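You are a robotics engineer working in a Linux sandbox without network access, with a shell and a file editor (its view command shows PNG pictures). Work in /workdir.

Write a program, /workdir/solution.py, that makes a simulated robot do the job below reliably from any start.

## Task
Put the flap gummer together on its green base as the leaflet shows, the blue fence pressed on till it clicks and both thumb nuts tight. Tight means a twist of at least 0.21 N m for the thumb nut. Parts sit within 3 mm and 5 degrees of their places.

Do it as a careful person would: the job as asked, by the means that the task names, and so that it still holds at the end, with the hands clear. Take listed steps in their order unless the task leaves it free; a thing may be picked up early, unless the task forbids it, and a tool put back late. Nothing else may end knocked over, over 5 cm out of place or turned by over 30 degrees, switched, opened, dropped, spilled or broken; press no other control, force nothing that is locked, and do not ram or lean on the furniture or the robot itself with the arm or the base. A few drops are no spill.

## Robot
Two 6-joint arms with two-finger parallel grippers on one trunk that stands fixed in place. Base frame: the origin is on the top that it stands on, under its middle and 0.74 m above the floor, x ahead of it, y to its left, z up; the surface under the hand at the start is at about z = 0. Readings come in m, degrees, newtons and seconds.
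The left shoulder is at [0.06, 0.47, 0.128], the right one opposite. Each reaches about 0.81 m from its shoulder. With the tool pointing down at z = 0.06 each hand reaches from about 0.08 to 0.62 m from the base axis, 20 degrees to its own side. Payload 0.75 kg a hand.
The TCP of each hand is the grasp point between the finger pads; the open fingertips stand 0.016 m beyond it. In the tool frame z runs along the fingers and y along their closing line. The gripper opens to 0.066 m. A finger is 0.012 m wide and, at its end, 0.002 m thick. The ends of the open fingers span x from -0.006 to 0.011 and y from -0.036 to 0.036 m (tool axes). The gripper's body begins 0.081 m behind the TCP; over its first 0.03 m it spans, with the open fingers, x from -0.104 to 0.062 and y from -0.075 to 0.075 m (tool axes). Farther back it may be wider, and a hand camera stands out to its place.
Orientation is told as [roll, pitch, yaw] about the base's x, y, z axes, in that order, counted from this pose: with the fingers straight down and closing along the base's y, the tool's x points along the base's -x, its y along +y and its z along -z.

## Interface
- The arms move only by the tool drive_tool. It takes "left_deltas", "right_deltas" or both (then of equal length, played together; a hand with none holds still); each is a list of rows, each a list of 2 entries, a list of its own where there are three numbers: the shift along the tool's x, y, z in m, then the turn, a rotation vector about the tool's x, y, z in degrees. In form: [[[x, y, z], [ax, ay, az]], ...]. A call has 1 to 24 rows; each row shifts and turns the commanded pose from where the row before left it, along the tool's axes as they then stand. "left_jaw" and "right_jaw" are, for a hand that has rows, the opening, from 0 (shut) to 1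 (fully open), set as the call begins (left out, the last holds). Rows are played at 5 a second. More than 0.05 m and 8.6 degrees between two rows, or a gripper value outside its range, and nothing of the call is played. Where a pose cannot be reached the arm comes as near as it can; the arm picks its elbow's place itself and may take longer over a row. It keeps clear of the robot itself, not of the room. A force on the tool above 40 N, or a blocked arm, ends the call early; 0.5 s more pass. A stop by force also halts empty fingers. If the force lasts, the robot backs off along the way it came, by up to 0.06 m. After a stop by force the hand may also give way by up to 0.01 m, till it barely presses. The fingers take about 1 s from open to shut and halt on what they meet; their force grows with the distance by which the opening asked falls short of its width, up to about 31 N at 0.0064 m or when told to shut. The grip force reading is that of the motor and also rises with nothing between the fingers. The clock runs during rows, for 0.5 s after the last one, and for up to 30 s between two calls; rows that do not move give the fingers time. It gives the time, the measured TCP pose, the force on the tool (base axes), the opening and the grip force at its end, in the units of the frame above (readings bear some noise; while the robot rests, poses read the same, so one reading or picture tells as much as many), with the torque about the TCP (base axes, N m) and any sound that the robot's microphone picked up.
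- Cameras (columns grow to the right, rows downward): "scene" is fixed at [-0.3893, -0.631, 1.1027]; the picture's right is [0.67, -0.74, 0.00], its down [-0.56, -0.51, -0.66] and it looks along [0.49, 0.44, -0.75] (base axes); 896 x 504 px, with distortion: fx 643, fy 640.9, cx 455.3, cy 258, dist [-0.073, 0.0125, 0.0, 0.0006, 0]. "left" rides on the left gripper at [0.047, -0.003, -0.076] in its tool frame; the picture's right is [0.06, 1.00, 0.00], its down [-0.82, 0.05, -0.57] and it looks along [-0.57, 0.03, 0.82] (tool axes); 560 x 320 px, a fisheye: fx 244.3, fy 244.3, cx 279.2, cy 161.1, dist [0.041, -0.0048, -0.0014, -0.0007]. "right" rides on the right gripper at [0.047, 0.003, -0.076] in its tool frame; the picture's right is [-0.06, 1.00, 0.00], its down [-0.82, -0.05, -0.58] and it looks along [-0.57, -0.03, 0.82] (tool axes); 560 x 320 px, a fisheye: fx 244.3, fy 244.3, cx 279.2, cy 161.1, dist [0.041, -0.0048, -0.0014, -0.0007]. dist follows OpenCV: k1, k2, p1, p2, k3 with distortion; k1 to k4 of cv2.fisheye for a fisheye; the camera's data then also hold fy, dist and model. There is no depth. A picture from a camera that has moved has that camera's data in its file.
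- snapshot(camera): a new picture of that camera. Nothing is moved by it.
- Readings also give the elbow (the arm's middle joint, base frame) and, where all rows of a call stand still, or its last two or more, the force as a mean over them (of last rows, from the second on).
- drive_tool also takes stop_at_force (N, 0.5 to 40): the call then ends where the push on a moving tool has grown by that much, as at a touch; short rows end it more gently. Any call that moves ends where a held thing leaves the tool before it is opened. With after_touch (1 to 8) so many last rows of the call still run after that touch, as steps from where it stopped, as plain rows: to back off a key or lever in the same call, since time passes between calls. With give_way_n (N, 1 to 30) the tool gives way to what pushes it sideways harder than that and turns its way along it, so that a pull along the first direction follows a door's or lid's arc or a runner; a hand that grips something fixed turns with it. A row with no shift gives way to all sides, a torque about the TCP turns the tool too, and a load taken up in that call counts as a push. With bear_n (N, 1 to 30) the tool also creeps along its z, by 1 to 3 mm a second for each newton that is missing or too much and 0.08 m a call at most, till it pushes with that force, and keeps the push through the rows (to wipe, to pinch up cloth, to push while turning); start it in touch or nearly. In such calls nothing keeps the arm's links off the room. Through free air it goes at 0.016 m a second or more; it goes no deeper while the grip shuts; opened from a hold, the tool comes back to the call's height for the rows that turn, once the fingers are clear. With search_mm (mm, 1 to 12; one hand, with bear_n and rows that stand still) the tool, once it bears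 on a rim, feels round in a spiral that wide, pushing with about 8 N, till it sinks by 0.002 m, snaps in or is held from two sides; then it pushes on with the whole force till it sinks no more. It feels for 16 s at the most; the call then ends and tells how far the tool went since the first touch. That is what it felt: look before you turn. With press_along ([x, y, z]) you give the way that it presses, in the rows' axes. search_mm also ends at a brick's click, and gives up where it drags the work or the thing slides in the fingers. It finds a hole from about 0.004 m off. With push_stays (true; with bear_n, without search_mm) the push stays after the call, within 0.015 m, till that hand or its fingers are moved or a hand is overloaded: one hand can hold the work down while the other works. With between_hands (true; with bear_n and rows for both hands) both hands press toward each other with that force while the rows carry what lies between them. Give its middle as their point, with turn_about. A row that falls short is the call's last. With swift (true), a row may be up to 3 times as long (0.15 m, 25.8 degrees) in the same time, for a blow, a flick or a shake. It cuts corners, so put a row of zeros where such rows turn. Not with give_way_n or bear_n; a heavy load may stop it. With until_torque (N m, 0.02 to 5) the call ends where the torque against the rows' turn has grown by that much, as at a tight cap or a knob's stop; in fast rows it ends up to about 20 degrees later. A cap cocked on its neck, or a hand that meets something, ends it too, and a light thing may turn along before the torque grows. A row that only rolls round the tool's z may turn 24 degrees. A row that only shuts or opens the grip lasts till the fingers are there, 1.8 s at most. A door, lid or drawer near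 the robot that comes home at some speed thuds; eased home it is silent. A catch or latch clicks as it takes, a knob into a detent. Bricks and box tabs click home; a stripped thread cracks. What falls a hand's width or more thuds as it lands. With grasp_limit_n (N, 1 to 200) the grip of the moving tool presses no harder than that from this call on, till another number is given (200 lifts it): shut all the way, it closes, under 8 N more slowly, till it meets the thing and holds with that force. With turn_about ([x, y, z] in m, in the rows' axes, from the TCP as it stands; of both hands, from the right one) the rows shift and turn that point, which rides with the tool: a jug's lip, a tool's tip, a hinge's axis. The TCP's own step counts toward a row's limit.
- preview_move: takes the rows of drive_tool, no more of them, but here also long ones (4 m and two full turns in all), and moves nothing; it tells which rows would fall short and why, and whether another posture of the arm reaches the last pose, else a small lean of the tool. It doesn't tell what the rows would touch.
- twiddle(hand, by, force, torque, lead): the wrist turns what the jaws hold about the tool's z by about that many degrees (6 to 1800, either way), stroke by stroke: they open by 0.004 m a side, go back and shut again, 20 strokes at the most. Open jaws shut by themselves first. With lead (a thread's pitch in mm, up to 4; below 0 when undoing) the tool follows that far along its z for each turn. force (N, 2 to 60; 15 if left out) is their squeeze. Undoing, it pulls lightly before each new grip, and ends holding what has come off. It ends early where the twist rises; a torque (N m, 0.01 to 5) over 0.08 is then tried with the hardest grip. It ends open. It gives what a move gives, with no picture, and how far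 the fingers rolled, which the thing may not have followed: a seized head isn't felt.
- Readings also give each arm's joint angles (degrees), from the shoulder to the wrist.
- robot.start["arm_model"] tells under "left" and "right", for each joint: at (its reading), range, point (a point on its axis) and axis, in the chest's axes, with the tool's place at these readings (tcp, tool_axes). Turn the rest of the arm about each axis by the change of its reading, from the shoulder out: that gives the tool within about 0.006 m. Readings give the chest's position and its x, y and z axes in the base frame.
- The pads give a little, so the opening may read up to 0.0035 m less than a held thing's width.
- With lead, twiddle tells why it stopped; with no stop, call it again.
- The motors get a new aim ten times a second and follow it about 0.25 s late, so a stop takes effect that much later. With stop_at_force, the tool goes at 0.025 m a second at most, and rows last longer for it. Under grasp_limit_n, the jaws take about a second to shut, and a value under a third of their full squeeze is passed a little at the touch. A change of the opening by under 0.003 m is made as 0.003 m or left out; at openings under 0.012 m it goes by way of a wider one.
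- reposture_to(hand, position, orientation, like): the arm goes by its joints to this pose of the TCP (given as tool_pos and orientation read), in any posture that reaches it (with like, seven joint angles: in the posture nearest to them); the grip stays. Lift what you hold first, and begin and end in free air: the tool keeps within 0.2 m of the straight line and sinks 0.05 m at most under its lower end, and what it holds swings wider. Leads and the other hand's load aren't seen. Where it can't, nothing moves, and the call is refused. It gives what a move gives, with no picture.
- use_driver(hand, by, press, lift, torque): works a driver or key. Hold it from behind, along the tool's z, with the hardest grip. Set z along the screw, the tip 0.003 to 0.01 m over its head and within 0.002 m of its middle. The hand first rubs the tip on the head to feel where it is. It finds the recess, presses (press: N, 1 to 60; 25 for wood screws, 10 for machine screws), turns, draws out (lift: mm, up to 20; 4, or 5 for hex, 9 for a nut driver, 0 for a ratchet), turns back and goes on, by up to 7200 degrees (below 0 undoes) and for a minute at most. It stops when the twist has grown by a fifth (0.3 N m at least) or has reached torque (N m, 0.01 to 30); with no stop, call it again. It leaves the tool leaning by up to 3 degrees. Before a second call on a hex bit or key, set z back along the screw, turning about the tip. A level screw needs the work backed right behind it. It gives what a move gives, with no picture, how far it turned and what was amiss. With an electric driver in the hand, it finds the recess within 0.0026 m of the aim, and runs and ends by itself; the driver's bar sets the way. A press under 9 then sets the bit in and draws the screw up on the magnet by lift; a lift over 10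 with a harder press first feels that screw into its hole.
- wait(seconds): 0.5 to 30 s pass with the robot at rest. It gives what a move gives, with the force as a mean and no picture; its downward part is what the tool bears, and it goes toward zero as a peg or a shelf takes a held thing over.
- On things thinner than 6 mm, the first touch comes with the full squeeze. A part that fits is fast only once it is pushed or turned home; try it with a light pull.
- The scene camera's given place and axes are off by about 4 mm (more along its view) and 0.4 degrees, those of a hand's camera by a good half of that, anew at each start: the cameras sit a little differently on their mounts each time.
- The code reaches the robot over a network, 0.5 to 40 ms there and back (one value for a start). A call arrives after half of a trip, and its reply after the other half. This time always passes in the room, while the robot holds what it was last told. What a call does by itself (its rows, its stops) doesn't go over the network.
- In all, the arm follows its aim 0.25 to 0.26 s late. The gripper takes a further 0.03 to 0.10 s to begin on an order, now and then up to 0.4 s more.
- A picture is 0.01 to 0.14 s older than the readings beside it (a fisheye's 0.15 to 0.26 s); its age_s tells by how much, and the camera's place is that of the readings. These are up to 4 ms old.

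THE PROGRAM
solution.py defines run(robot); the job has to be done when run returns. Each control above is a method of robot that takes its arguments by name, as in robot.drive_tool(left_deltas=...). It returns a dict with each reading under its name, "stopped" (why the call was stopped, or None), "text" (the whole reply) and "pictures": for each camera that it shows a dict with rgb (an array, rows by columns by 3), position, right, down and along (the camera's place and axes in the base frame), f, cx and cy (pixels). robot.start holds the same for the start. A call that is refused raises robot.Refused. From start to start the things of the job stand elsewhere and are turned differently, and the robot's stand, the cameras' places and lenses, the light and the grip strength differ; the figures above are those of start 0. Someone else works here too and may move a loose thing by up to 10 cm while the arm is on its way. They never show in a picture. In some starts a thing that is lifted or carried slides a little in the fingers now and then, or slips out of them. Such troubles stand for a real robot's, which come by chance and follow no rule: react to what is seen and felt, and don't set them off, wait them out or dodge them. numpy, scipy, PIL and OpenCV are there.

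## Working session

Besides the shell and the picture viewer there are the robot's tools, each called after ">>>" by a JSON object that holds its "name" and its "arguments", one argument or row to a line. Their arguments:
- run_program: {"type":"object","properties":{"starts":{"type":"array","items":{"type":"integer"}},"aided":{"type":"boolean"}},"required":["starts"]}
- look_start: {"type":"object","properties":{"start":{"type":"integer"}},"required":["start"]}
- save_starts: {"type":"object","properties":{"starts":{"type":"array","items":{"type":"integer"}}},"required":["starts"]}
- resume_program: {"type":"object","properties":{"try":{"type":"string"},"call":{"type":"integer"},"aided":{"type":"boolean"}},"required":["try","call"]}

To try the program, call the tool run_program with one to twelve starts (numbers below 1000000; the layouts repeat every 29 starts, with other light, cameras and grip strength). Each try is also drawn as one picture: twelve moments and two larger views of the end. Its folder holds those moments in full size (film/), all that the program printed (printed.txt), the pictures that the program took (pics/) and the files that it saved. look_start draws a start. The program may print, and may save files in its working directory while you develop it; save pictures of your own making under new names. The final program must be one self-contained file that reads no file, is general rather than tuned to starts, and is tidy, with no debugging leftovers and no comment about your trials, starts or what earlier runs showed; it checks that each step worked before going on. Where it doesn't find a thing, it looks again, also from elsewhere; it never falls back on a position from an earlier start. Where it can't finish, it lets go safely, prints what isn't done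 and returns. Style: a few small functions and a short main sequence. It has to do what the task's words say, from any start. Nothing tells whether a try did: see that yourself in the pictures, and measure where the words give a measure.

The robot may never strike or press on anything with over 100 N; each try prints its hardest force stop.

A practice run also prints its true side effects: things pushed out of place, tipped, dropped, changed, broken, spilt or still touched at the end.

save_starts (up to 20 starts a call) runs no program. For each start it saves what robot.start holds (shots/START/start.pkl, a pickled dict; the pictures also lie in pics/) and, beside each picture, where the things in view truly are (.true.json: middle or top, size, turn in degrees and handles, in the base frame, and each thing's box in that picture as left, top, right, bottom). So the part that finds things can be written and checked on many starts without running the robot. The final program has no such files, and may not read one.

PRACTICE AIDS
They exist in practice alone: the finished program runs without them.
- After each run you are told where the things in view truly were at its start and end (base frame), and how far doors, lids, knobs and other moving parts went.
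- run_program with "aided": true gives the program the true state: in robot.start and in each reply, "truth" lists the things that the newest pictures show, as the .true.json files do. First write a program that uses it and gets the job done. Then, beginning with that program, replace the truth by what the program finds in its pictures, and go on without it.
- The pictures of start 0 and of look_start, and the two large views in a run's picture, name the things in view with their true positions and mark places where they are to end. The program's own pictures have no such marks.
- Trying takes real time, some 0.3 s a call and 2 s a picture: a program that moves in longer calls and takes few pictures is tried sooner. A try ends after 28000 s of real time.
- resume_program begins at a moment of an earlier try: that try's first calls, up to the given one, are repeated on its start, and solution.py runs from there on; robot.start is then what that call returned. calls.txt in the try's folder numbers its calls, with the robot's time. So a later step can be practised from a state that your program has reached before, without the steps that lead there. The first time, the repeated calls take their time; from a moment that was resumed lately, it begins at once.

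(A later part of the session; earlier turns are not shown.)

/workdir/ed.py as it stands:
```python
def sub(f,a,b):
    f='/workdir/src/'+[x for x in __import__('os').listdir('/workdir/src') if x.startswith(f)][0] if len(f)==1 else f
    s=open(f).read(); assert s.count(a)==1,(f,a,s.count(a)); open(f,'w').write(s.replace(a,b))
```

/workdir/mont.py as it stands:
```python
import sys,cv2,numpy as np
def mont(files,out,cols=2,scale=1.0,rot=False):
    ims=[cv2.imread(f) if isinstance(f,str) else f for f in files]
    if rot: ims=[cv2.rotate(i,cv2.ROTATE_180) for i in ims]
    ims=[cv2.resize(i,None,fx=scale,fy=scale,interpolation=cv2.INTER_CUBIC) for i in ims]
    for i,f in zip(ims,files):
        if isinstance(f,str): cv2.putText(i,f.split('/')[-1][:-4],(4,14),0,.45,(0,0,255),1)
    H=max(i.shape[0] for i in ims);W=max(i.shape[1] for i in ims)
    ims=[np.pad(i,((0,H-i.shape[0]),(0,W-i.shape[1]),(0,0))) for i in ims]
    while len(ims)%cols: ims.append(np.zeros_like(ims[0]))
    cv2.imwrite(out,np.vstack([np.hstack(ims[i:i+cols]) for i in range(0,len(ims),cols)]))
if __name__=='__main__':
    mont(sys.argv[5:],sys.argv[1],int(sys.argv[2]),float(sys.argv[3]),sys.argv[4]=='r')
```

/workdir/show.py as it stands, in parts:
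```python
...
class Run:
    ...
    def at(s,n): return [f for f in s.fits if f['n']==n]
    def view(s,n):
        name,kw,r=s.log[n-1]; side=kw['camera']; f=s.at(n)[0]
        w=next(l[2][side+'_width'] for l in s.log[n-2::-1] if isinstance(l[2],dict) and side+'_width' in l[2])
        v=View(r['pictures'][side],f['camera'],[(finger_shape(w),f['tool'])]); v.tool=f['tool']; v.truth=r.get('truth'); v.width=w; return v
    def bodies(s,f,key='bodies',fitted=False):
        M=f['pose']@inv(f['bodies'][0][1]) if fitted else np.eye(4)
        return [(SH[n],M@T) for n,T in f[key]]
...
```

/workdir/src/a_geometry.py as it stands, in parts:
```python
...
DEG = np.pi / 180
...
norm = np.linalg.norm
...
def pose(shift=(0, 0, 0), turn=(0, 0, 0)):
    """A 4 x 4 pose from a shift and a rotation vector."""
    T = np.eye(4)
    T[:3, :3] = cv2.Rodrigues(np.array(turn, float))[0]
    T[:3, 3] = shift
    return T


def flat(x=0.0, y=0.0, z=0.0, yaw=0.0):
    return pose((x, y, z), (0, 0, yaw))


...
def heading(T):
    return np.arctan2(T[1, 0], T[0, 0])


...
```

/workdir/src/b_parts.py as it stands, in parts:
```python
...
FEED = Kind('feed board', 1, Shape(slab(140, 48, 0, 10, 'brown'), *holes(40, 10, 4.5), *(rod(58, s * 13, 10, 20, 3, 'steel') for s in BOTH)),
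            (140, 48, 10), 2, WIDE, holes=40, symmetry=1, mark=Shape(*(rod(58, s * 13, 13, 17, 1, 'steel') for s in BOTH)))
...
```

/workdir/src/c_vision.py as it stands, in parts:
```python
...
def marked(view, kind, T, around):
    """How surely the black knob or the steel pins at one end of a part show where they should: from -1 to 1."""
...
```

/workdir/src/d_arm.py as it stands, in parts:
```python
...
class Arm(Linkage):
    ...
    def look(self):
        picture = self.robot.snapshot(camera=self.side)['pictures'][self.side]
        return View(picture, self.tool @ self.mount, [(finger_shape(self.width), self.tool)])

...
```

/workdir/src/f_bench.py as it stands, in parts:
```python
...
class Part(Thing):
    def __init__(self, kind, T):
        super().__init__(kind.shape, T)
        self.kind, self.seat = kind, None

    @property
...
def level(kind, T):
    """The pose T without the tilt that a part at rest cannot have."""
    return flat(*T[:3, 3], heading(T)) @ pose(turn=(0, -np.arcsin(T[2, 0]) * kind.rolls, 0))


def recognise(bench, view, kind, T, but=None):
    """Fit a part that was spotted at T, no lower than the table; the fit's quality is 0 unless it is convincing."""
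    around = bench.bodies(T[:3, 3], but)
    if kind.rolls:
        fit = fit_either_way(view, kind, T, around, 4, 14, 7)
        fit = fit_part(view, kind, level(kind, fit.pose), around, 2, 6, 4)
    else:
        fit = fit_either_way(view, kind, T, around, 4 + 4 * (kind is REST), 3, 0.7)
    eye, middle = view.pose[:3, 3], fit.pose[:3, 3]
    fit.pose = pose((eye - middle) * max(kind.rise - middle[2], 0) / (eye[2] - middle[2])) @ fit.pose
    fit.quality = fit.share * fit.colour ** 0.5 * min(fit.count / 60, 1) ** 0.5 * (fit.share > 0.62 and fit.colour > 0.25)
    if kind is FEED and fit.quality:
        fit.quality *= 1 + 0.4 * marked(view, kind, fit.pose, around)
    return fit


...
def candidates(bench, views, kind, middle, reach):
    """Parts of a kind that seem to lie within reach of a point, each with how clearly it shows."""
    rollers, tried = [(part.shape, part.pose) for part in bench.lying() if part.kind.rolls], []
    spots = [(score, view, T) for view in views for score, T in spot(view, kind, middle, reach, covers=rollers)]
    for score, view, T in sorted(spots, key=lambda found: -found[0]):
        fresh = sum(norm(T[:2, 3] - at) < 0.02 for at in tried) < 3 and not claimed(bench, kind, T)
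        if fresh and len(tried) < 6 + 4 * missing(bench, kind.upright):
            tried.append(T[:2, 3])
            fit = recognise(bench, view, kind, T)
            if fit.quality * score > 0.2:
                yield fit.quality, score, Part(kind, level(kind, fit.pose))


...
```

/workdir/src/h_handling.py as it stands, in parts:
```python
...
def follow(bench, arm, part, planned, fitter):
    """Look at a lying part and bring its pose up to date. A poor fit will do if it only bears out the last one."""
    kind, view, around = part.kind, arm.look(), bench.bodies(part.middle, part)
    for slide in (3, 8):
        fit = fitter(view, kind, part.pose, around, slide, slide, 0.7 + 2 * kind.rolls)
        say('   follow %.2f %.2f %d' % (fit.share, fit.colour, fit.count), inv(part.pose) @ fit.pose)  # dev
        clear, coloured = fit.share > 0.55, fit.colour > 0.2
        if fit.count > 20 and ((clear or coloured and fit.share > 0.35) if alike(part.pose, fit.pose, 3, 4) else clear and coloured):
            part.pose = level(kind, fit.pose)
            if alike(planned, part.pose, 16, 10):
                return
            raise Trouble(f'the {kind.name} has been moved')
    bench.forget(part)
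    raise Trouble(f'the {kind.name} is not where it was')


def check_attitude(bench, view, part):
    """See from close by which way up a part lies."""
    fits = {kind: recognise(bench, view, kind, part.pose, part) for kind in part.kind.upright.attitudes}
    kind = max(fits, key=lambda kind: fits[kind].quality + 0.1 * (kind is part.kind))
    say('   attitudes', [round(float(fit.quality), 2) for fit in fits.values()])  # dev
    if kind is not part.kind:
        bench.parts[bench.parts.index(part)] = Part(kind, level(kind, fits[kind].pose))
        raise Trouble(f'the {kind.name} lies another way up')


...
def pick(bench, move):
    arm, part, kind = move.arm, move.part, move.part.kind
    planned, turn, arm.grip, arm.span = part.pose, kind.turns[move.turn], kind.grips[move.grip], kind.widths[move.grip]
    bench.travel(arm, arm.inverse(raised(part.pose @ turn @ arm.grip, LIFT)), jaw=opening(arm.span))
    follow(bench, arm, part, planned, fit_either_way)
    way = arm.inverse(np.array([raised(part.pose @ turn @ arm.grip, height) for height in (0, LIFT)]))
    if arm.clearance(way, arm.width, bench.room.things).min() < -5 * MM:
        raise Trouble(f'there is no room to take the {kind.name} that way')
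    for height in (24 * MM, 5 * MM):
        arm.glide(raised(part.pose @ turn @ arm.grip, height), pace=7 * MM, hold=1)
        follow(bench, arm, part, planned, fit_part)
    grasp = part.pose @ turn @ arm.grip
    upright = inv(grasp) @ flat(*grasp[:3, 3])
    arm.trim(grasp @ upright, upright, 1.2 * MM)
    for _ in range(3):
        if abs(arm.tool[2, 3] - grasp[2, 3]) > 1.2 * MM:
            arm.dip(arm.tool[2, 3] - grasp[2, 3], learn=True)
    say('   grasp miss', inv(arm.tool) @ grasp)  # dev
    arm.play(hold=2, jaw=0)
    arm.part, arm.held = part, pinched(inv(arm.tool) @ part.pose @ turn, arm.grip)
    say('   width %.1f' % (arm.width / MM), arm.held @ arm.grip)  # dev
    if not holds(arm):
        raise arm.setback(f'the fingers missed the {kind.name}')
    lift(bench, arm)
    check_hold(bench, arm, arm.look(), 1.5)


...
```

```bash
cd /workdir && cat tends.py dev.py; sed -n '/MOVE feed/,/MOVE deliv/p' runs/043_start89/printed.txt | cut -c1-200 | head -40
```

```text
from show import *
import os
rows=[]
for d in sorted(sum((glob.glob('runs/'+p+'*') for p in sys.argv[1:]),[])):
    if not os.path.exists(d+'/fits.pkl'): continue
    R=Run(d[5:]); last={}
    for f in R.fits:
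        if f['who'][1] in('follow','fit_either_way','inspect') or f['who'][0]=='check_hold':
            if f['who'][1]=='fit_either_way' and f['n']<95: continue
            k=f['who'][0] if f['who'][0]=='check_hold' else 'inspect' if f['who'][1]=='inspect' else 'follow'
            if f['bodies'][0][0] in ('tie bar','feed board','delivery board','paste pan','rubber roller','gumming roller'): last[f['n'],k]=f
    for (n,k),f in last.items():
        if len(R.at(n))>5: continue
        g=R.refit(f); rows.append((f['bodies'][0][0],k,g.share,g.ends,d[5:],n))
pickle.dump(rows,open('ends.pkl','wb'))
for name in sorted({r[0] for r in rows}):
    for k in('follow','check_hold','inspect'):
        r=sorted([r for r in rows if r[0]==name and r[1]==k and r[2]>.35],key=lambda r:r[3])
        print(name,k,len(r),np.percentile([x[3] for x in r],[5,25,50]).round(2),' '.join('%.2f/%.2f:%s@%d'%(x[3],x[2],x[4][-2:],x[5]) for x in r[:7]))
"""development helpers"""
import sys,pickle,cv2,numpy as np,glob,json,time
sys.path.insert(0,'/workdir')
from mont import mont
np.set_printoptions(precision=3,suppress=True,linewidth=170)
G={'say':lambda *a:0,'brief':lambda *a:0,'checkpoint':lambda *a:0}
for f in sorted(glob.glob('/workdir/src/[a-y]_*.py')):
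    exec(compile(open(f).read(),f,'exec'),G)
globals().update({k:v for k,v in G.items() if not k.startswith('__')})
def draw(v,items,k=3,crop=None,around=(),im=None,rot=True):
    im=cv2.resize((200*v.image[...,::-1].clip(0,1.35)**.7).astype(np.uint8),None,fx=k,fy=k,interpolation=cv2.INTER_CUBIC)
    uv=Edges(v,items,around,gap=2,most=3000).pixels if items else []
    for p in (np.array(uv)+.5)*k-.5: cv2.circle(im,tuple((p*16).round().astype(int)),12 if k>1.5 else 6,(0,0,255),-1,cv2.LINE_AA,4)
    if crop is not None and len(uv):
        lo=(np.maximum(uv.min(0)-crop,0)*k).astype(int); hi=((uv.max(0)+crop)*k).astype(int); im=im[lo[1]:hi[1],lo[0]:hi[0]]
    return cv2.rotate(im,cv2.ROTATE_180) if rot else im
def tool(r,h):
    T=np.eye(4);T[:3,:3]=Rotation.from_euler('xyz',r[h+'_orientation'],degrees=True).as_matrix();T[:3,3]=r[h+'_tool_pos'];return T@DOWN
def campose(p):
    u,_,v=np.linalg.svd(np.array([p['right'],p['down'],p['along']]).T); T=np.eye(4); T[:3,:3]=u@v; T[:3,3]=p['position']; return T
SV=[0,1,6,12,18,19,20,24,25,13,15,22]
def survey(s): return [l for l in pickle.load(open(f'/workdir/runs/008_start{s}/log.pkl','rb')) if 'pic' in l]
def start(s): return pickle.load(open(f'/workdir/shots/{s%29}/start.pkl','rb'))
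class Fake:
    def __init__(s,st): s.start=st
    def snapshot(s,camera): return {'pictures':{camera:s.pic}}
def replay(arm,l):
    arm.take(l['r']); arm.robot.pic=l['pic']; return arm.look()
KN={k.name:k for k in KINDS}
def true_pose(t):
    k=KN[t['name']]; yaw=t['yaw']*DEG+(np.pi/2 if t['size'][0]<t['size'][1] else 0)
    c=np.array(t['centre']); T=flat(*c,yaw)
    return T@pose(-(k.shape.low+k.shape.high)/2)
def truths(L):
    out={}
    for l in L:
        for t in l['truth'] or []: out[(t['name'],round(t['centre'][0],2),round(t['centre'][1],2))]=t
    return list(out.values())
def calibrated(s):
    base,off=pickle.load(open('/workdir/cal8.pkl','rb'))[s]; rb=Fake(start(s)); arms={h:Arm(rb,h) for h in('left','right')}
    for a,o in zip(arms.values(),off): a.offsets=o[:len(a.offsets)]
    return base,arms
def load(run):
    d=f'/workdir/runs/{run}'; return pickle.load(open(d+'/log.pkl','rb'))
def shots(run,offsets=None):
    """list of (arm side, view, tool, width, call number, truth) for every snapshot of a run"""
    st,log=load(run); rb=Fake(st); arms={h:Arm(rb,h) for h in('left','right')}; out=[]
    if offsets is not None:
        for a,o in zip(arms.values(),offsets): a.offsets=o
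    for n,(name,kw,r) in enumerate(log):
        if name=='snapshot' and kw['camera'] in arms:
            a=arms[kw['camera']]; rb.pic=r['pictures'][a.side]; v=a.look(); v.tool,v.side,v.width,v.n,v.truth=a.tool,a.side,a.width,n+1,r.get('truth'); out.append(v)
        elif isinstance(r,dict) and 'left_width' in r:
            for a in arms.values(): a.take(r)
    return out
def errors(parts,truth,shift=np.zeros(3)):
    out=[]; tr=[t for t in truth if t['name'] in KN]
    for p in parts:
        c=apply(p.pose,(p.shape.low+p.shape.high)/2)
        ts=[t for t in tr if t['name']==p.kind.name]
        if not ts: out.append(f'{p.kind.name}: no truth'); continue
        t=min(ts,key=lambda t:norm(c-t['centre'])); d=(c-t['centre'])/MM
        a=((heading(p.pose)-heading(true_pose(t)))/DEG+90)%180-90
        if norm(d[:2])>10 or abs(d[2])>6 or (abs(a)>4 and p.kind is not NUT): out.append(f'{p.kind.name}: {d.round()} {a:.0f}')
    return out
def wrap(a): return (a+np.pi)%(2*np.pi)-np.pi
 223 MOVE feed board left score -0.0 seat grip [-3.0 0.0 18.0 | 0.0 0.0 180.0] from [349.5 663.8 0.4 | -0.0 -0.0 -158.5] to [254.1 200.4 52.0 | 0.0 0.0 89.7]
 226    follow 0.85 0.92 170 [1.3 0.6 1.8 | -0.0 -1.2 -0.0]
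 228    follow 0.84 0.91 203 [-0.7 -0.5 -0.8 | -0.0 -1.2 -0.0]
 230    follow 0.88 0.88 242 [-0.4 0.2 -0.7 | 0.1 -0.9 -0.1]
 230       trim [ 0.    0.    0.    0.01 -0.72  0.17] [ 2.1  1.4 -0.  -0.2]
 231       trim [ 0.    0.    0.   -0.17 -0.13  0.06] [ 0.6 -0.1 -0.   0. ]
 232    grasp miss [-0.4 -0.4 0.3 | -0.2 -0.3 -0.0]
 233    width 46.9 [-1.2 0.0 -1.1 | 0.0 -0.7 0.0]
 235    held 0.97 271 [-2.0 0.2 0.2 | -0.1 -0.4 -0.1]
 237 !! drive_tool F [-0.6, 1.6, 0.5] {'stopped': 'stopped in row 18 (left hand): the held thing left the tool; the commanded pose is now the measured one', 'heard': 'thud', 'stopped in row 18 (left h
the left arm stopped: stopped in row 18 (left hand): the held thing left the tool; the commanded pose is now the measured one
 244 MOVE feed board left score -0.0 seat grip [-3.0 0.0 18.0 | 0.0 0.0 180.0] from [144.2 248.5 3.5 | 0.0 0.0 123.5] to [254.1 200.4 52.0 | 0.0 0.0 89.7]
 247    follow 0.88 0.94 177 [1.4 0.8 1.6 | -0.1 -3.5 0.9]
 249    follow 0.94 0.92 230 [-1.1 -0.1 0.8 | 0.0 -4.2 0.0]
 251    follow 0.93 0.85 258 [-0.1 -0.3 -0.1 | 0.1 -4.4 -0.1]
 251       trim [ 0.    0.    0.   -0.09 -0.48  0.06] [ 0.4 -1.6 -0.   0. ]
 252       trim [ 0.    0.    0.    0.35 -0.2  -0.24] [ 1.1 -0.3 -0.  -0. ]
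 253    grasp miss [-0.5 0.5 -0.9 | 0.1 -0.6 -0.0]
 254    width 46.9 [-1.2 0.0 -1.1 | 0.0 -0.9 0.0]
 256    held 0.93 254 [-2.4 0.2 -0.9 | -0.0 3.4 -0.2]
 259    held 0.69 188 [-2.7 0.2 -0.9 | 0.0 3.6 -0.2]
 259    base 0.93 257 [-1.2 -0.5 -0.4 | -0.0 0.6 -0.2]
 259   over entry [0.8 -0.3 30.2 | -0.7 -0.2 0.6]
 261    held 0.85 230 [-2.6 0.3 -1.1 | 0.0 3.9 -0.1]
 261    base 0.90 274 [-0.1 0.6 0.8 | 0.0 0.2 -0.0]
 261   over entry [-1.0 0.0 5.3 | -0.2 -0.3 0.2]
 261       trim [ 0.    0.    0.    0.17 -0.06  0.17] [ 0.2 -0.6 -0.  -0.3]
 262   dipped [-0.1 0.4 -4.1 | 0.7 -1.5 0.2] F [-0.7, 1.0, 2.3] 
 263    lowered -1 [-0.0 -0.2 -0.9 | 0.0 -0.2 0.1] F [2.4, -4.2, -1.0] 
 264    lowered -4 [-0.1 -0.2 -1.2 | 0.0 0.1 0.1] F [-0.9, 0.6, 7.7] 
 266    opened [-0.5 0.1 -0.1 | -0.1 -0.1 -0.1] 0.0
 269    base 0.86 283 [-1.5 -0.0 0.2 | -0.0 0.6 -0.1]
 269   check base 0.86 part 0.97 0.90 217 [0.2 -0.1 -1.2 | -0.1 0.1 0.0]
 269 MOVE delivery board left score -0.0 seat grip [3.0 0.0 18.0 | 0.0 0.0 0.0] from [523.0 562.9 0.0 | 0.0 0.0 83.3] to [374.3 199.7 52.0 | 0.0 0.0 89.6]
```

```bash
cd /workdir && cat > tpins.py <<'E'
from show import *
import os
rows=[];ims=[]
for d in sorted(sum((glob.glob('runs/'+p+'*') for p in sys.argv[1:]),[])):
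    if not os.path.exists(d+'/fits.pkl'): continue
    R=Run(d[5:]); done=set()
    for f in R.fits:
        if f['bodies'][0][0]!='feed board' or f['share']<.6 or f['n'] in done: continue
        if not (f['who'][1] in('fit_either_way','inspect','recognise') ): continue
        done.add(f['n']); f=[g for g in R.at(f['n']) if g['bodies'][0][0]=='feed board' and g['share']>=.6][-1]
        try: v=R.view(f['n'])
        except StopIteration: continue
        ar=R.bodies(f,'around'); T=f['pose']
        t=[t for t in v.truth or [] if t['name']=='feed board']
        if not t or norm(np.array(t[0]['centre'][:2])-T[:2,3])>.03: continue
        m=[marked(v,FEED,X,ar) for X in (T,T@flat(yaw=np.pi))]
        print(d[9:],f['n'],f['who'][1][:7],'tilt',t[0]['tilt'],'dist %.2f'%norm(v.pose[:3,3]-T[:3,3]),np.round(m,2),'pitch %.1f'%(np.arcsin(T[2,0])/DEG))
E
timeout 550 python tpins.py 043_ 038_start85 038_start7 2>&1 | awk '{printf "%s | ", $0; if (NR%2==0) print ""}'
```

```text
start70 55 fit_eit tilt 0 dist 0.35 [ 0.77 -0.77] pitch -0.9 | start70 59 fit_eit tilt 0 dist 0.43 [ 0.44 -0.77] pitch -0.4 | 
start70 36 fit_eit tilt 0 dist 0.35 [ 0.62 -0.77] pitch 0.1 | start70 252 fit_eit tilt 0 dist 0.16 [ 0.   -0.77] pitch 0.9 | 
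start70 263 fit_eit tilt 0 dist 0.16 [ 0.   -0.77] pitch 0.8 | start70 287 inspect tilt 0 dist 0.14 [ 0.   -0.77] pitch -0.2 | 
start71 37 fit_eit tilt 0 dist 0.36 [ 0.77 -0.77] pitch -0.0 | start71 70 fit_eit tilt 0 dist 0.35 [ 0.77 -0.77] pitch -0.3 | 
start71 92 fit_eit tilt 0 dist 0.36 [ 0.77 -0.77] pitch 0.0 | start71 236 fit_eit tilt 0 dist 0.16 [ 0.   -0.77] pitch 0.6 | 
start71 262 inspect tilt 0 dist 0.14 [ 0.   -0.77] pitch -0.0 | start72 66 fit_eit tilt 0 dist 0.35 [ 0.77 -0.77] pitch -0.2 | 
start72 54 fit_eit tilt 0 dist 0.32 [ 0.77 -0.77] pitch 0.2 | start72 87 fit_eit tilt 0 dist 0.51 [ 0.77 -0.77] pitch -0.1 | 
start72 289 fit_eit tilt 0 dist 0.16 [ 0.   -0.77] pitch 1.1 | start72 313 inspect tilt 0 dist 0.14 [ 0.   -0.77] pitch -0.1 | 
start77 94 fit_eit tilt 0 dist 0.31 [ 0.77 -0.77] pitch 0.4 | start77 72 fit_eit tilt 0 dist 0.35 [ 0.77 -0.77] pitch -0.3 | 
start77 69 fit_eit tilt 0 dist 0.54 [ 0.77 -0.77] pitch -0.0 | start77 248 fit_eit tilt 0 dist 0.16 [ 0.   -0.77] pitch 0.6 | 
start77 266 fit_eit tilt 4 dist 0.32 [ 0.77 -0.77] pitch 0.3 | start77 270 fit_eit tilt 4 dist 0.16 [ 0.   -0.77] pitch 0.2 | 
start77 294 inspect tilt 0 dist 0.13 [ 0.   -0.77] pitch 0.1 | start85 42 fit_eit tilt 0 dist 0.35 [ 0.77 -0.77] pitch -0.2 | 
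start85 59 fit_eit tilt 0 dist 0.38 [ 0.77 -0.62] pitch -0.3 | start85 90 fit_eit tilt 0 dist 0.49 [ 0.77 -0.57] pitch -0.1 | 
start85 231 fit_eit tilt 0 dist 0.16 [ 0.   -0.77] pitch 0.4 | start85 250 fit_eit tilt 175 dist 0.35 [-0.43 -0.77] pitch -0.2 | 
start85 253 fit_eit tilt 175 dist 0.15 [ 0.   -0.77] pitch 1.3 | start85 259 fit_eit tilt 175 dist 0.16 [-0.77 -0.77] pitch -3.0 | 
start85 276 fit_eit tilt 175 dist 0.34 [-0.62 -0.77] pitch -0.5 | start85 279 fit_eit tilt 175 dist 0.16 [-0.29 -0.77] pitch 1.0 | 
start85 292 fit_eit tilt 175 dist 0.39 [-0.77 -0.77] pitch -0.6 | start85 295 fit_eit tilt 175 dist 0.15 [ 0.   -0.77] pitch 1.7 | 
start85 301 fit_eit tilt 175 dist 0.16 [ 0.   -0.77] pitch 0.7 | start85 322 fit_eit tilt 175 dist 0.16 [ 0.   -0.77] pitch 1.1 | 
start85 345 inspect tilt 180 dist 0.14 [ 0.   -0.77] pitch -0.2 | start79 34 fit_eit tilt 0 dist 0.36 [ 0.77 -0.77] pitch -0.1 | 
start79 75 fit_eit tilt 0 dist 0.52 [ 0.77 -0.77] pitch -0.1 | start79 61 fit_eit tilt 0 dist 0.35 [ 0.77 -0.62] pitch 0.4 | 
start79 234 fit_eit tilt 0 dist 0.34 [ 0.77 -0.62] pitch -0.2 | start79 238 fit_eit tilt 0 dist 0.16 [0.6 0. ] pitch -0.4 | 
start79 261 inspect tilt 0 dist 0.14 [0.77 0.  ] pitch 0.4 | start83 93 fit_eit tilt 0 dist 0.42 [ 0.77 -0.77] pitch 0.0 | 
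start83 40 fit_eit tilt 0 dist 0.42 [-0.77 -0.64] pitch -0.0 | start83 57 fit_eit tilt 0 dist 0.31 [ 0.77 -0.77] pitch 0.2 | 
start83 239 fit_eit tilt 0 dist 0.15 [0.77 0.  ] pitch -1.2 | start83 263 inspect tilt 0 dist 0.14 [0.77 0.  ] pitch 0.2 | 
start87 64 fit_eit tilt 0 dist 0.50 [ 0.77 -0.77] pitch -0.2 | start87 80 fit_eit tilt 0 dist 0.33 [ 0.77 -0.77] pitch 0.4 | 
start87 83 fit_eit tilt 0 dist 0.37 [ 0.77 -0.77] pitch -0.1 | start87 254 fit_eit tilt 0 dist 0.16 [ 0.   -0.77] pitch 0.4 | 
start87 278 inspect tilt 0 dist 0.14 [ 0.   -0.77] pitch 0.0 | start88 40 fit_eit tilt 0 dist 0.40 [ 0.77 -0.77] pitch -0.4 | 
start88 86 fit_eit tilt 0 dist 0.33 [ 0.77 -0.25] pitch -0.1 | start88 37 fit_eit tilt 0 dist 0.54 [0.77 0.44] pitch 0.0 | 
start88 231 fit_eit tilt 0 dist 0.16 [ 0.   -0.77] pitch 0.2 | start88 253 inspect tilt 0 dist 0.14 [ 0.   -0.77] pitch 0.3 | 
start89 44 fit_eit tilt 0 dist 0.34 [ 0.77 -0.77] pitch 0.0 | start89 65 fit_eit tilt 0 dist 0.35 [ 0.77 -0.77] pitch 0.0 | 
start89 81 fit_eit tilt 0 dist 0.41 [ 0.77 -0.77] pitch 0.0 | start89 226 fit_eit tilt 0 dist 0.16 [ 0.   -0.77] pitch 1.2 | 
start89 244 fit_eit tilt 175 dist 0.31 [ 0.   -0.77] pitch -0.0 | start89 247 fit_eit tilt 175 dist 0.16 [ 0.   -0.77] pitch 3.5 | 
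start89 269 inspect tilt 180 dist 0.14 [ 0.   -0.77] pitch -0.2 | start90 77 fit_eit tilt 0 dist 0.34 [ 0.   -0.77] pitch 0.0 | 
start90 35 fit_eit tilt 0 dist 0.39 [ 0.77 -0.77] pitch -0.1 | start90 58 fit_eit tilt 0 dist 0.41 [ 0.28 -0.62] pitch -0.1 | 
start90 96 fit_eit tilt 0 dist 0.34 [-0.38 -0.77] pitch 0.2 | start90 242 fit_eit tilt 0 dist 0.33 [ 0.77 -0.77] pitch 0.0 | 
start90 245 fit_eit tilt 0 dist 0.16 [ 0.   -0.77] pitch 0.4 | start90 269 inspect tilt 0 dist 0.14 [ 0.   -0.77] pitch 0.1 | 
start91 86 fit_eit tilt 0 dist 0.38 [ 0.76 -0.77] pitch -0.3 | start91 40 fit_eit tilt 0 dist 0.35 [ 0.77 -0.77] pitch 0.1 | 
start91 70 fit_eit tilt 0 dist 0.33 [ 0.77 -0.38] pitch 0.1 | start91 255 fit_eit tilt 0 dist 0.17 [ 0.   -0.77] pitch 0.6 | 
start91 278 inspect tilt 0 dist 0.15 [ 0.   -0.77] pitch -0.4 | start92 40 fit_eit tilt 0 dist 0.42 [ 0.77 -0.77] pitch -0.2 | 
start92 59 fit_eit tilt 0 dist 0.34 [ 0.77 -0.77] pitch -0.3 | start92 66 fit_eit tilt 0 dist 0.37 [ 0.33 -0.77] pitch 0.2 | 
start92 232 fit_eit tilt 0 dist 0.16 [ 0.   -0.77] pitch 1.0 | start92 261 inspect tilt 0 dist 0.15 [ 0.   -0.77] pitch -0.2 | 
start93 85 fit_eit tilt 0 dist 0.39 [ 0.77 -0.77] pitch -0.4 | start93 64 fit_eit tilt 0 dist 0.41 [ 0.77 -0.77] pitch -0.4 | 
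start93 67 fit_eit tilt 0 dist 0.32 [ 0.77 -0.77] pitch -0.5 | start93 222 fit_eit tilt 0 dist 0.15 [ 0.   -0.77] pitch 0.6 | 
start93 245 inspect tilt 0 dist 0.14 [ 0.   -0.77] pitch -0.1 | start94 68 fit_eit tilt 0 dist 0.33 [ 0.77 -0.77] pitch 0.4 | 
start94 71 fit_eit tilt 0 dist 0.48 [-0.77 -0.77] pitch 0.1 | start94 80 fit_eit tilt 0 dist 0.38 [ 0.62 -0.77] pitch -0.3 | 
start94 270 fit_eit tilt 0 dist 0.16 [ 0.   -0.77] pitch 1.1 | start94 293 inspect tilt 0 dist 0.14 [ 0.   -0.77] pitch -0.1 | 
```

```bash
cd /workdir && sed -i "s/if f\['bodies'\]\[0\]\[0\] in ('tie bar','feed board','delivery board','paste pan','rubber roller','gumming roller'): last/if f['bodies'][0][0]!='base': last/" tends.py && timeout 570 python tends.py 043_ 038_start7 2>&1 | cut -c1-230
```

```text
bearing block follow 232 [0.46 0.58 0.67] 0.24/0.57:83@385 0.27/0.40:72@188 0.35/0.77:79@407 0.36/0.60:91@152 0.38/0.44:77@432 0.39/0.69:71@165 0.42/0.64:77@410
bearing block check_hold 199 [0.39 0.5  0.61] 0.12/0.48:93@403 0.22/0.54:83@390 0.27/0.45:72@435 0.29/0.65:79@411 0.36/0.57:87@482 0.36/0.60:93@406 0.37/0.77:79@414
bearing block inspect 54 [0.33 0.56 0.63] 0.23/0.66:70@181 0.30/0.67:72@454 0.33/0.68:90@412 0.33/0.67:92@394 0.33/0.68:88@400 0.34/0.66:71@414 0.34/0.69:91@421
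bearing cap follow 109 [0.61 0.69 0.87] 0.45/0.57:70@498 0.59/0.77:88@468 0.59/0.82:93@482 0.59/0.62:83@469 0.60/0.73:87@571 0.60/0.85:71@561 0.62/0.76:70@496
bearing cap check_hold 98 [0.56 0.68 0.73] 0.38/0.79:91@530 0.47/0.75:91@533 0.53/0.59:70@509 0.53/0.58:70@507 0.54/0.75:93@549 0.56/0.71:79@536 0.59/0.75:72@565
bearing cap inspect 26 [0.6  0.73 0.78] 0.55/0.39:91@515 0.58/0.43:83@516 0.64/0.48:71@556 0.67/0.70:91@570 0.67/0.69:93@562 0.71/0.47:92@549 0.73/0.63:88@461
delivery board follow 42 [0.92 1.   1.  ] 0.89/0.96:87@331 0.91/0.96:83@270 0.92/0.98:87@329 0.95/0.97:91@286 0.96/0.97:94@300 0.96/0.99:77@302 0.98/0.99:93@274
delivery board check_hold 42 [0.79 0.85 0.9 ] 0.76/0.87:88@267 0.78/0.88:70@301 0.79/0.87:91@294 0.80/0.86:88@269 0.82/0.88:89@284 0.82/0.90:72@328 0.84/0.90:72@330
delivery board inspect 14 [0.94 0.98 1.  ] 0.92/0.97:93@294 0.94/0.96:71@290 0.96/0.98:94@319 0.97/0.97:70@313 0.99/1.00:77@324 0.99/0.99:92@309 1.00/0.98:89@294
feed board follow 49 [0.73 0.88 0.92] 0.47/0.63:77@270 0.60/0.67:77@272 0.67/0.77:77@274 0.83/0.80:93@226 0.83/0.85:89@226 0.84/0.88:89@247 0.86/0.85:83@239
feed board check_hold 44 [0.49 0.78 0.85] 0.46/0.78:77@283 0.47/0.80:77@280 0.48/0.81:77@285 0.55/0.68:89@259 0.56/0.83:79@250 0.60/0.67:90@257 0.74/0.80:72@301
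feed board inspect 14 [0.92 0.96 0.97] 0.92/0.97:89@269 0.92/0.95:79@261 0.95/0.96:92@261 0.96/0.97:72@313 0.96/0.97:71@262 0.96/0.98:83@263 0.97/0.97:77@294
gumming roller follow 46 [0.4  0.65 0.71] 0.23/0.73:90@205 0.27/0.70:90@207 0.38/0.72:92@204 0.44/0.80:87@220 0.46/0.85:71@195 0.47/0.84:71@212 0.56/0.63:92@206
gumming roller check_hold 55 [0.5  0.78 0.84] 0.36/0.82:71@217 0.43/0.76:72@272 0.48/0.82:71@221 0.50/0.80:72@269 0.60/0.78:87@226 0.63/0.85:87@229 0.66/0.68:88@214
gumming roller inspect 14 [0.83 0.89 0.94] 0.82/0.70:94@267 0.84/0.67:88@228 0.88/0.74:70@249 0.88/0.76:91@252 0.92/0.81:71@233 0.92/0.80:83@236 0.94/0.82:87@251
paper fence follow 96 [0.67 0.89 0.99] 0.60/0.86:89@423 0.61/0.87:89@421 0.63/0.88:91@340 0.66/0.89:91@338 0.66/0.88:79@298 0.67/0.90:70@322 0.67/0.90:88@310
paper fence check_hold 113 [0.66 0.7  0.73] 0.59/0.79:89@347 0.60/0.72:71@313 0.62/0.80:93@340 0.62/0.81:89@385 0.63/0.81:89@396 0.65/0.83:89@373 0.66/0.82:88@291
paper fence inspect 13 [0.69 0.7  0.76] 0.68/0.88:91@361 0.69/0.90:87@411 0.70/0.89:93@353 0.70/0.90:72@395 0.72/0.91:77@377 0.73/0.90:83@347 0.76/0.92:94@376
paste pan follow 41 [1. 1. 1.] 0.85/0.75:72@98 0.85/0.78:72@96 1.00/0.99:71@102 1.00/1.00:70@95 1.00/1.00:70@97 1.00/1.00:70@99 1.00/1.00:71@98
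paste pan check_hold 57 [0.93 0.99 1.  ] 0.64/0.90:71@107 0.81/0.95:92@105 0.91/0.84:72@106 0.94/0.86:72@103 0.95/0.99:79@105 0.95/0.99:92@108 0.96/0.99:89@110
paste pan inspect 14 [1. 1. 1.] 1.00/1.00:70@120 1.00/1.00:71@123 1.00/1.00:72@146 1.00/1.00:77@143 1.00/1.00:79@118 1.00/1.00:83@132 1.00/1.00:87@119
rubber roller follow 48 [0.78 0.91 0.95] 0.49/0.84:77@102 0.67/0.84:87@530 0.78/0.78:92@266 0.80/0.95:70@471 0.83/0.87:92@268 0.85/0.94:70@467 0.88/0.84:91@462
rubber roller check_hold 45 [0.63 0.75 0.95] 0.53/0.82:70@481 0.62/0.84:77@519 0.62/0.85:93@465 0.65/0.86:90@464 0.67/0.88:77@517 0.71/0.89:79@479 0.71/0.85:90@462
rubber roller inspect 13 [0.38 0.76 0.83] 0.33/0.77:90@472 0.41/0.80:71@498 0.74/0.89:77@527 0.76/0.78:92@493 0.77/0.61:88@432 0.79/0.89:70@491 0.83/0.85:91@482
thumb nut follow 117 [0.59 0.65 0.74] 0.49/0.70:79@591 0.53/0.74:90@597 0.55/0.69:79@589 0.56/0.69:79@593 0.56/0.72:90@648 0.58/0.70:79@620 0.59/0.71:77@711
thumb nut check_hold 98 [0.68 0.76 0.83] 0.57/0.62:83@624 0.63/0.64:83@626 0.63/0.68:94@625 0.65/0.72:79@627 0.67/0.67:93@640 0.68/0.68:87@781 0.68/0.67:70@704
thumb nut inspect 22 [0.81 0.86 0.9 ] 0.79/0.77:90@639 0.81/0.84:70@713 0.84/0.78:72@725 0.85/0.86:72@755 0.85/0.87:87@824 0.86/0.79:71@693 0.88/0.79:94@637
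tie bar follow 82 [0.06 0.22 1.  ] 0.01/0.67:92@822 0.01/0.79:91@579 0.02/0.52:91@613 0.03/0.36:92@762 0.05/0.40:92@636 0.07/0.47:92@697 0.08/0.40:91@789
tie bar check_hold 38 [0.01 0.94 1.  ] 0.01/0.62:91@584 0.01/0.69:91@587 0.01/0.72:91@589 0.38/0.62:87@721 0.40/0.56:87@719 0.75/0.85:91@111 0.76/0.80:91@108
tie bar inspect 14 [0.   0.34 0.78] 0.00/0.44:91@603 0.00/0.46:91@605 0.20/0.91:87@735 0.25/0.46:91@601 0.63/0.95:83@586 0.70/0.97:77@652 0.76/0.96:93@602
```

```bash
cd /workdir && sed -n '/MOVE tie bar/,$p' runs/043_start91/printed.txt | cut -c1-170 | head -70
```

```text
  92 MOVE tie bar left score -11.2 relay grip [-39.8 0.0 18.0 | 0.0 13.0 0.0] from [422.5 56.7 0.4 | 0.0 0.0 97.5] to [332.2 482.1 0.0 | 0.0 0.0 5.4]
  97    follow 1.00 0.88 235 [3.3 -0.7 -1.5 | -0.0 -0.4 0.2]
  99    follow 1.00 0.83 283 [0.8 0.4 0.4 | 0.0 -0.5 -0.1]
 101    follow 1.00 0.79 317 [0.1 -0.0 -0.6 | 0.0 -0.5 0.0]
 101       trim [ 0.    0.    0.   -0.15 -0.67  0.4 ] [ 1.3 -1.9  0.5 -0.3]
 102       trim [ 0.    0.    0.    0.22 -0.29 -0.02] [ 1.2 -0.2  0.1 -0. ]
 103       trim [ 0.    0.    0.    0.06 -0.16  0.06] [ 0.5 -0.3  0.1 -0.1]
 105    grasp miss [0.4 0.1 -0.4 | -0.3 -0.1 -0.0]
 106    width 23.4 [-0.0 0.0 -0.5 | 0.0 -0.2 0.0]
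 108    held 0.80 244 [0.3 0.3 -0.3 | -0.1 -0.9 -0.1]
 111    held 0.85 254 [0.1 0.2 -0.2 | -0.0 -0.8 -0.1]
 113    lowered -1 [0.7 0.3 -1.2 | -0.3 0.0 0.1] F [0.0, 0.1, 2.6] 
 114    lowered -4 [1.0 0.3 -1.9 | -0.2 0.0 0.1] F [0.1, 0.4, 12.4] 
 116    opened [-0.4 0.3 -0.1 | 0.0 -0.2 -0.0] 0.1
 118 MOVE paste pan left score -2.0 seat grip [-27.0 0.0 29.0 | 0.0 0.0 180.0] from [165.8 153.7 0.0 | 0.0 0.0 57.9] to [310.3 50.1 12.0 | 0.0 0.0 90.2]
 121    follow 1.00 0.93 124 [0.9 -0.3 0.0 | -0.1 0.1 0.1]
 123    follow 1.00 0.88 157 [0.5 0.4 -0.6 | -0.1 0.2 0.0]
 125    follow 1.00 0.86 180 [0.1 -0.0 -0.3 | -0.1 0.1 0.1]
 125       trim [ 0.    0.    0.    0.17 -0.61 -0.08] [ 1.2 -1.8 -0.  -0. ]
 126       trim [ 0.    0.    0.   -0.04 -0.31 -0.03] [ 0.3 -1.1 -0.   0.1]
 127    grasp miss [0.1 0.2 -0.2 | 0.1 0.2 -0.0]
 128    width 50.9 [0.6 0.0 -1.8 | 0.0 0.5 0.0]
 130    held 1.00 150 [0.5 0.2 -1.7 | 0.2 0.8 -0.4]
 133    held 1.00 150 [0.8 0.1 -2.0 | 0.1 0.9 -0.3]
 133    base 0.91 288 [0.5 0.0 -1.2 | 0.1 0.1 0.2]
 133   over entry [0.6 0.2 78.0 | -0.5 0.2 -0.1]
 135    held 1.00 151 [0.6 0.0 -2.0 | 0.1 0.8 -0.3]
 135    base 0.92 402 [0.1 0.2 -0.4 | -0.1 0.0 0.0]
 135   over entry [-0.2 -0.8 10.3 | -0.1 0.1 0.0]
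 137    held 1.00 150 [0.5 0.1 -2.0 | 0.1 0.8 -0.3]
 137    base 0.91 394 [-0.0 -0.0 0.5 | -0.0 -0.1 -0.0]
 137   over entry [-0.0 -0.7 3.9 | -0.1 0.0 0.1]
 137       trim [ 0.    0.    0.   -0.17 -0.12  0.19] [-0.7  0.3 -0.1 -0.1]
 138   dipped [0.7 0.2 -4.1 | 0.4 -0.7 0.1] F [-2.2, 4.0, 2.8] 
 139    lowered -2 [-0.5 -0.6 0.1 | 0.0 -0.1 0.1] F [3.1, -7.1, -1.0] 
 140    lowered -4 [-0.7 -0.7 -0.4 | -0.2 0.1 0.1] F [-0.4, 0.5, 7.7] 
 142    opened [0.0 -0.1 0.1 | -0.0 0.0 -0.0] 0.0
 145    base 0.91 437 [0.4 0.1 -0.5 | 0.1 0.1 0.2]
 145   check base 0.91 part 1.00 0.83 114 [-0.8 -0.7 -0.0 | 0.2 0.5 0.0]
 145 MOVE bearing block left score -2.2 seat grip [5.8 0.0 41.0 | -20.4 -0.0 178.8] from [155.1 31.3 0.1 | 0.0 0.0 9.7] to [310.3 121.5 12.0 | 0.0 0.0 0.2]
 148    follow 0.71 0.83 140 [1.3 -2.9 1.6 | 0.1 0.0 0.6]
 150    follow 0.76 0.82 166 [0.7 0.0 -0.4 | 0.1 -0.0 -0.4]
 152    follow 0.60 0.59 148 [1.1 0.2 -2.2 | -0.1 -0.2 0.2]
 152       trim [ 0.    0.    0.    0.16 -0.33  0.11] [ 0.9 -0.8 -0.2 -0.1]
 153       trim [ 0.    0.    0.   -0.16 -0.26 -0.06] [-0.1 -1.   0.1  0.2]
 154    grasp miss [0.2 -0.4 1.2 | 0.6 0.3 -0.1]
 155    width 17.3 [0.6 -0.0 0.3 | 0.0 0.3 0.0]
 157    held 0.58 155 [1.7 -0.0 -1.2 | 0.0 -0.4 0.2]
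 161    held 0.55 143 [2.4 0.1 -1.8 | 0.0 -1.1 0.3]
 161    base 0.91 390 [-0.1 1.8 0.1 | 0.1 -0.1 -0.1]
 161   over entry [0.3 -1.6 26.3 | -0.2 0.9 0.2]
 163    held 0.57 150 [2.6 0.1 -1.8 | 0.0 -1.5 0.3]
 163    base 0.91 414 [-0.6 -1.0 -0.2 | -0.0 0.1 0.1]
 163   over entry [0.7 0.6 5.8 | 0.1 0.4 -0.4]
 163       trim [ 0.    0.    0.   -0.23 -0.02 -0.33] [-0.7 -0.6 -0.1  0.4]
 164       trim [ 0.    0.    0.    0.17  0.01 -0.06] [0.6 0.3 0.1 0. ]
 165   dipped [-0.0 -0.9 -4.6 | 0.9 1.4 -0.1] F [-0.7, 0.7, -0.1] 
 166    lowered 100 [-0.1 -0.8 101.1 | 0.0 0.2 0.3] F [3.8, -5.8, 0.1] 
 167    lowered 88 [0.5 -0.9 89.0 | -0.2 0.0 -0.1] F [0.6, -0.3, 2.3] 
 168    lowered 76 [0.7 -0.2 77.6 | 0.1 0.0 0.0] F [0.4, -0.9, 2.0] 
 169    lowered 64 [0.8 -0.3 65.7 | 0.1 -0.1 0.2] F [1.0, -1.4, 0.8] 
 170    lowered 52 [0.9 -0.5 53.7 | 0.1 -0.2 0.0] F [0.5, -1.5, 2.5] 
 171    lowered 40 [0.9 -0.6 42.4 | -0.2 -0.3 0.2] F [-0.3, -0.5, 2.1] 
 172    lowered 28 [1.0 0.3 28.9 | -0.0 -0.2 0.5] F [1.5, -0.1, 1.4] 
 173    lowered 16 [0.9 0.4 16.4 | -0.0 0.0 0.2] F [1.7, -0.9, 2.8] 
 174    lowered 4 [0.9 -0.2 4.5 | -0.2 -0.0 0.1] F [1.2, -1.1, 1.7] 
 175    lowered -1 [1.8 0.1 2.0 | -0.3 -0.3 0.1] F [0.6, 0.9, 7.0] 
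 177       bear 6 {'search_mm': 3} F [-0.3, 1.6, 4.9]  
 177   caught 0 [1.9 -0.1 1.7 | 0.1 0.1 0.1] F [-0.3, 1.6, 4.9] 
 178    lowered -1 [1.8 -0.1 1.7 | 0.1 -0.0 0.1] F [0.9, -0.4, 4.9] 
```

```bash
cd /workdir && python - <<'E'
from ed import sub
sub('f', """    fit.quality = fit.share * fit.colour ** 0.5 * min(fit.count / 60, 1) ** 0.5 * (fit.share > 0.62 and fit.colour > 0.25)
    if kind is FEED and fit.quality:
        fit.quality *= 1 + 0.4 * marked(view, kind, fit.pose, around)
    return fit
""", """    convincing = fit.share > 0.62 and fit.colour > 0.25 and fit.ends > 0.15
    if convincing and kind.upright is FEED:
        pins = max(marked(view, FEED, flat(*fit.pose[:3, 3], heading(fit.pose) + turn), around) for turn in (0, np.pi))
        convincing = pins > 0.2 if kind is FEED else pins < -0.25 and norm(eye - middle) < 0.39
    fit.quality = fit.share * fit.colour ** 0.5 * min(fit.count / 60, 1) ** 0.5 * convincing
    return fit
""")
sub('f', """    def __init__(self, kind, T):
        super().__init__(kind.shape, T)
        self.kind, self.seat = kind, None
""", """    \"\"\"A part of the kit. A stray one was lost for a while, and may have fallen over.\"\"\"

    def __init__(self, kind, T, stray=False):
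        super().__init__(kind.shape, T)
        self.kind, self.seat, self.stray = kind, None, stray
""")
sub('f', """                yield fit.quality, score, Part(kind, level(kind, fit.pose))
""", """                yield fit.quality, score, Part(kind, level(kind, fit.pose), stray=len(views) == 1)
""")
sub('h', """        if fit.count > 20 and ((clear""", """        if fit.count > 20 and fit.ends > 0.12 and ((clear""")
sub('h', """    follow(bench, arm, part, planned, fit_either_way)
""", """    if part.stray:
        check_attitude(bench, arm.look(), part)
    follow(bench, arm, part, planned, fit_either_way)
""")
sub('h', """Part(kind, level(kind, fits[kind].pose))
""", """Part(kind, level(kind, fits[kind].pose), stray=True)
""")
E
sed -n '/^def check_attitude/,/^def lift/p' src/h_handling.py; grep -n "stopped" runs/043_start89/calls.txt | head -3; sed -n 232,242p runs/043_start89/calls.txt | cut -c1-150
```

```text
def check_attitude(bench, view, part):
    """See from close by which way up a part lies."""
    fits = {kind: recognise(bench, view, kind, part.pose, part) for kind in part.kind.upright.attitudes}
    kind = max(fits, key=lambda kind: fits[kind].quality + 0.1 * (kind is part.kind))
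    say('   attitudes', [round(float(fit.quality), 2) for fit in fits.values()])  # dev
    if kind is not part.kind:
        bench.parts[bench.parts.index(part)] = Part(kind, level(kind, fits[kind].pose), stray=True)
        raise Trouble(f'the {kind.name} lies another way up')


def lift(bench, arm):
232 344.7 s drive_tool
233 346.1 s drive_tool
234 347.8 s drive_tool
235 347.8 s snapshot
236 348.6 s reposture_to
237 353.4 s drive_tool
238 354.1 s reposture_to
239 355.5 s drive_tool
240 357.4 s drive_tool
241 358.3 s drive_tool
242 359.1 s reposture_to
```

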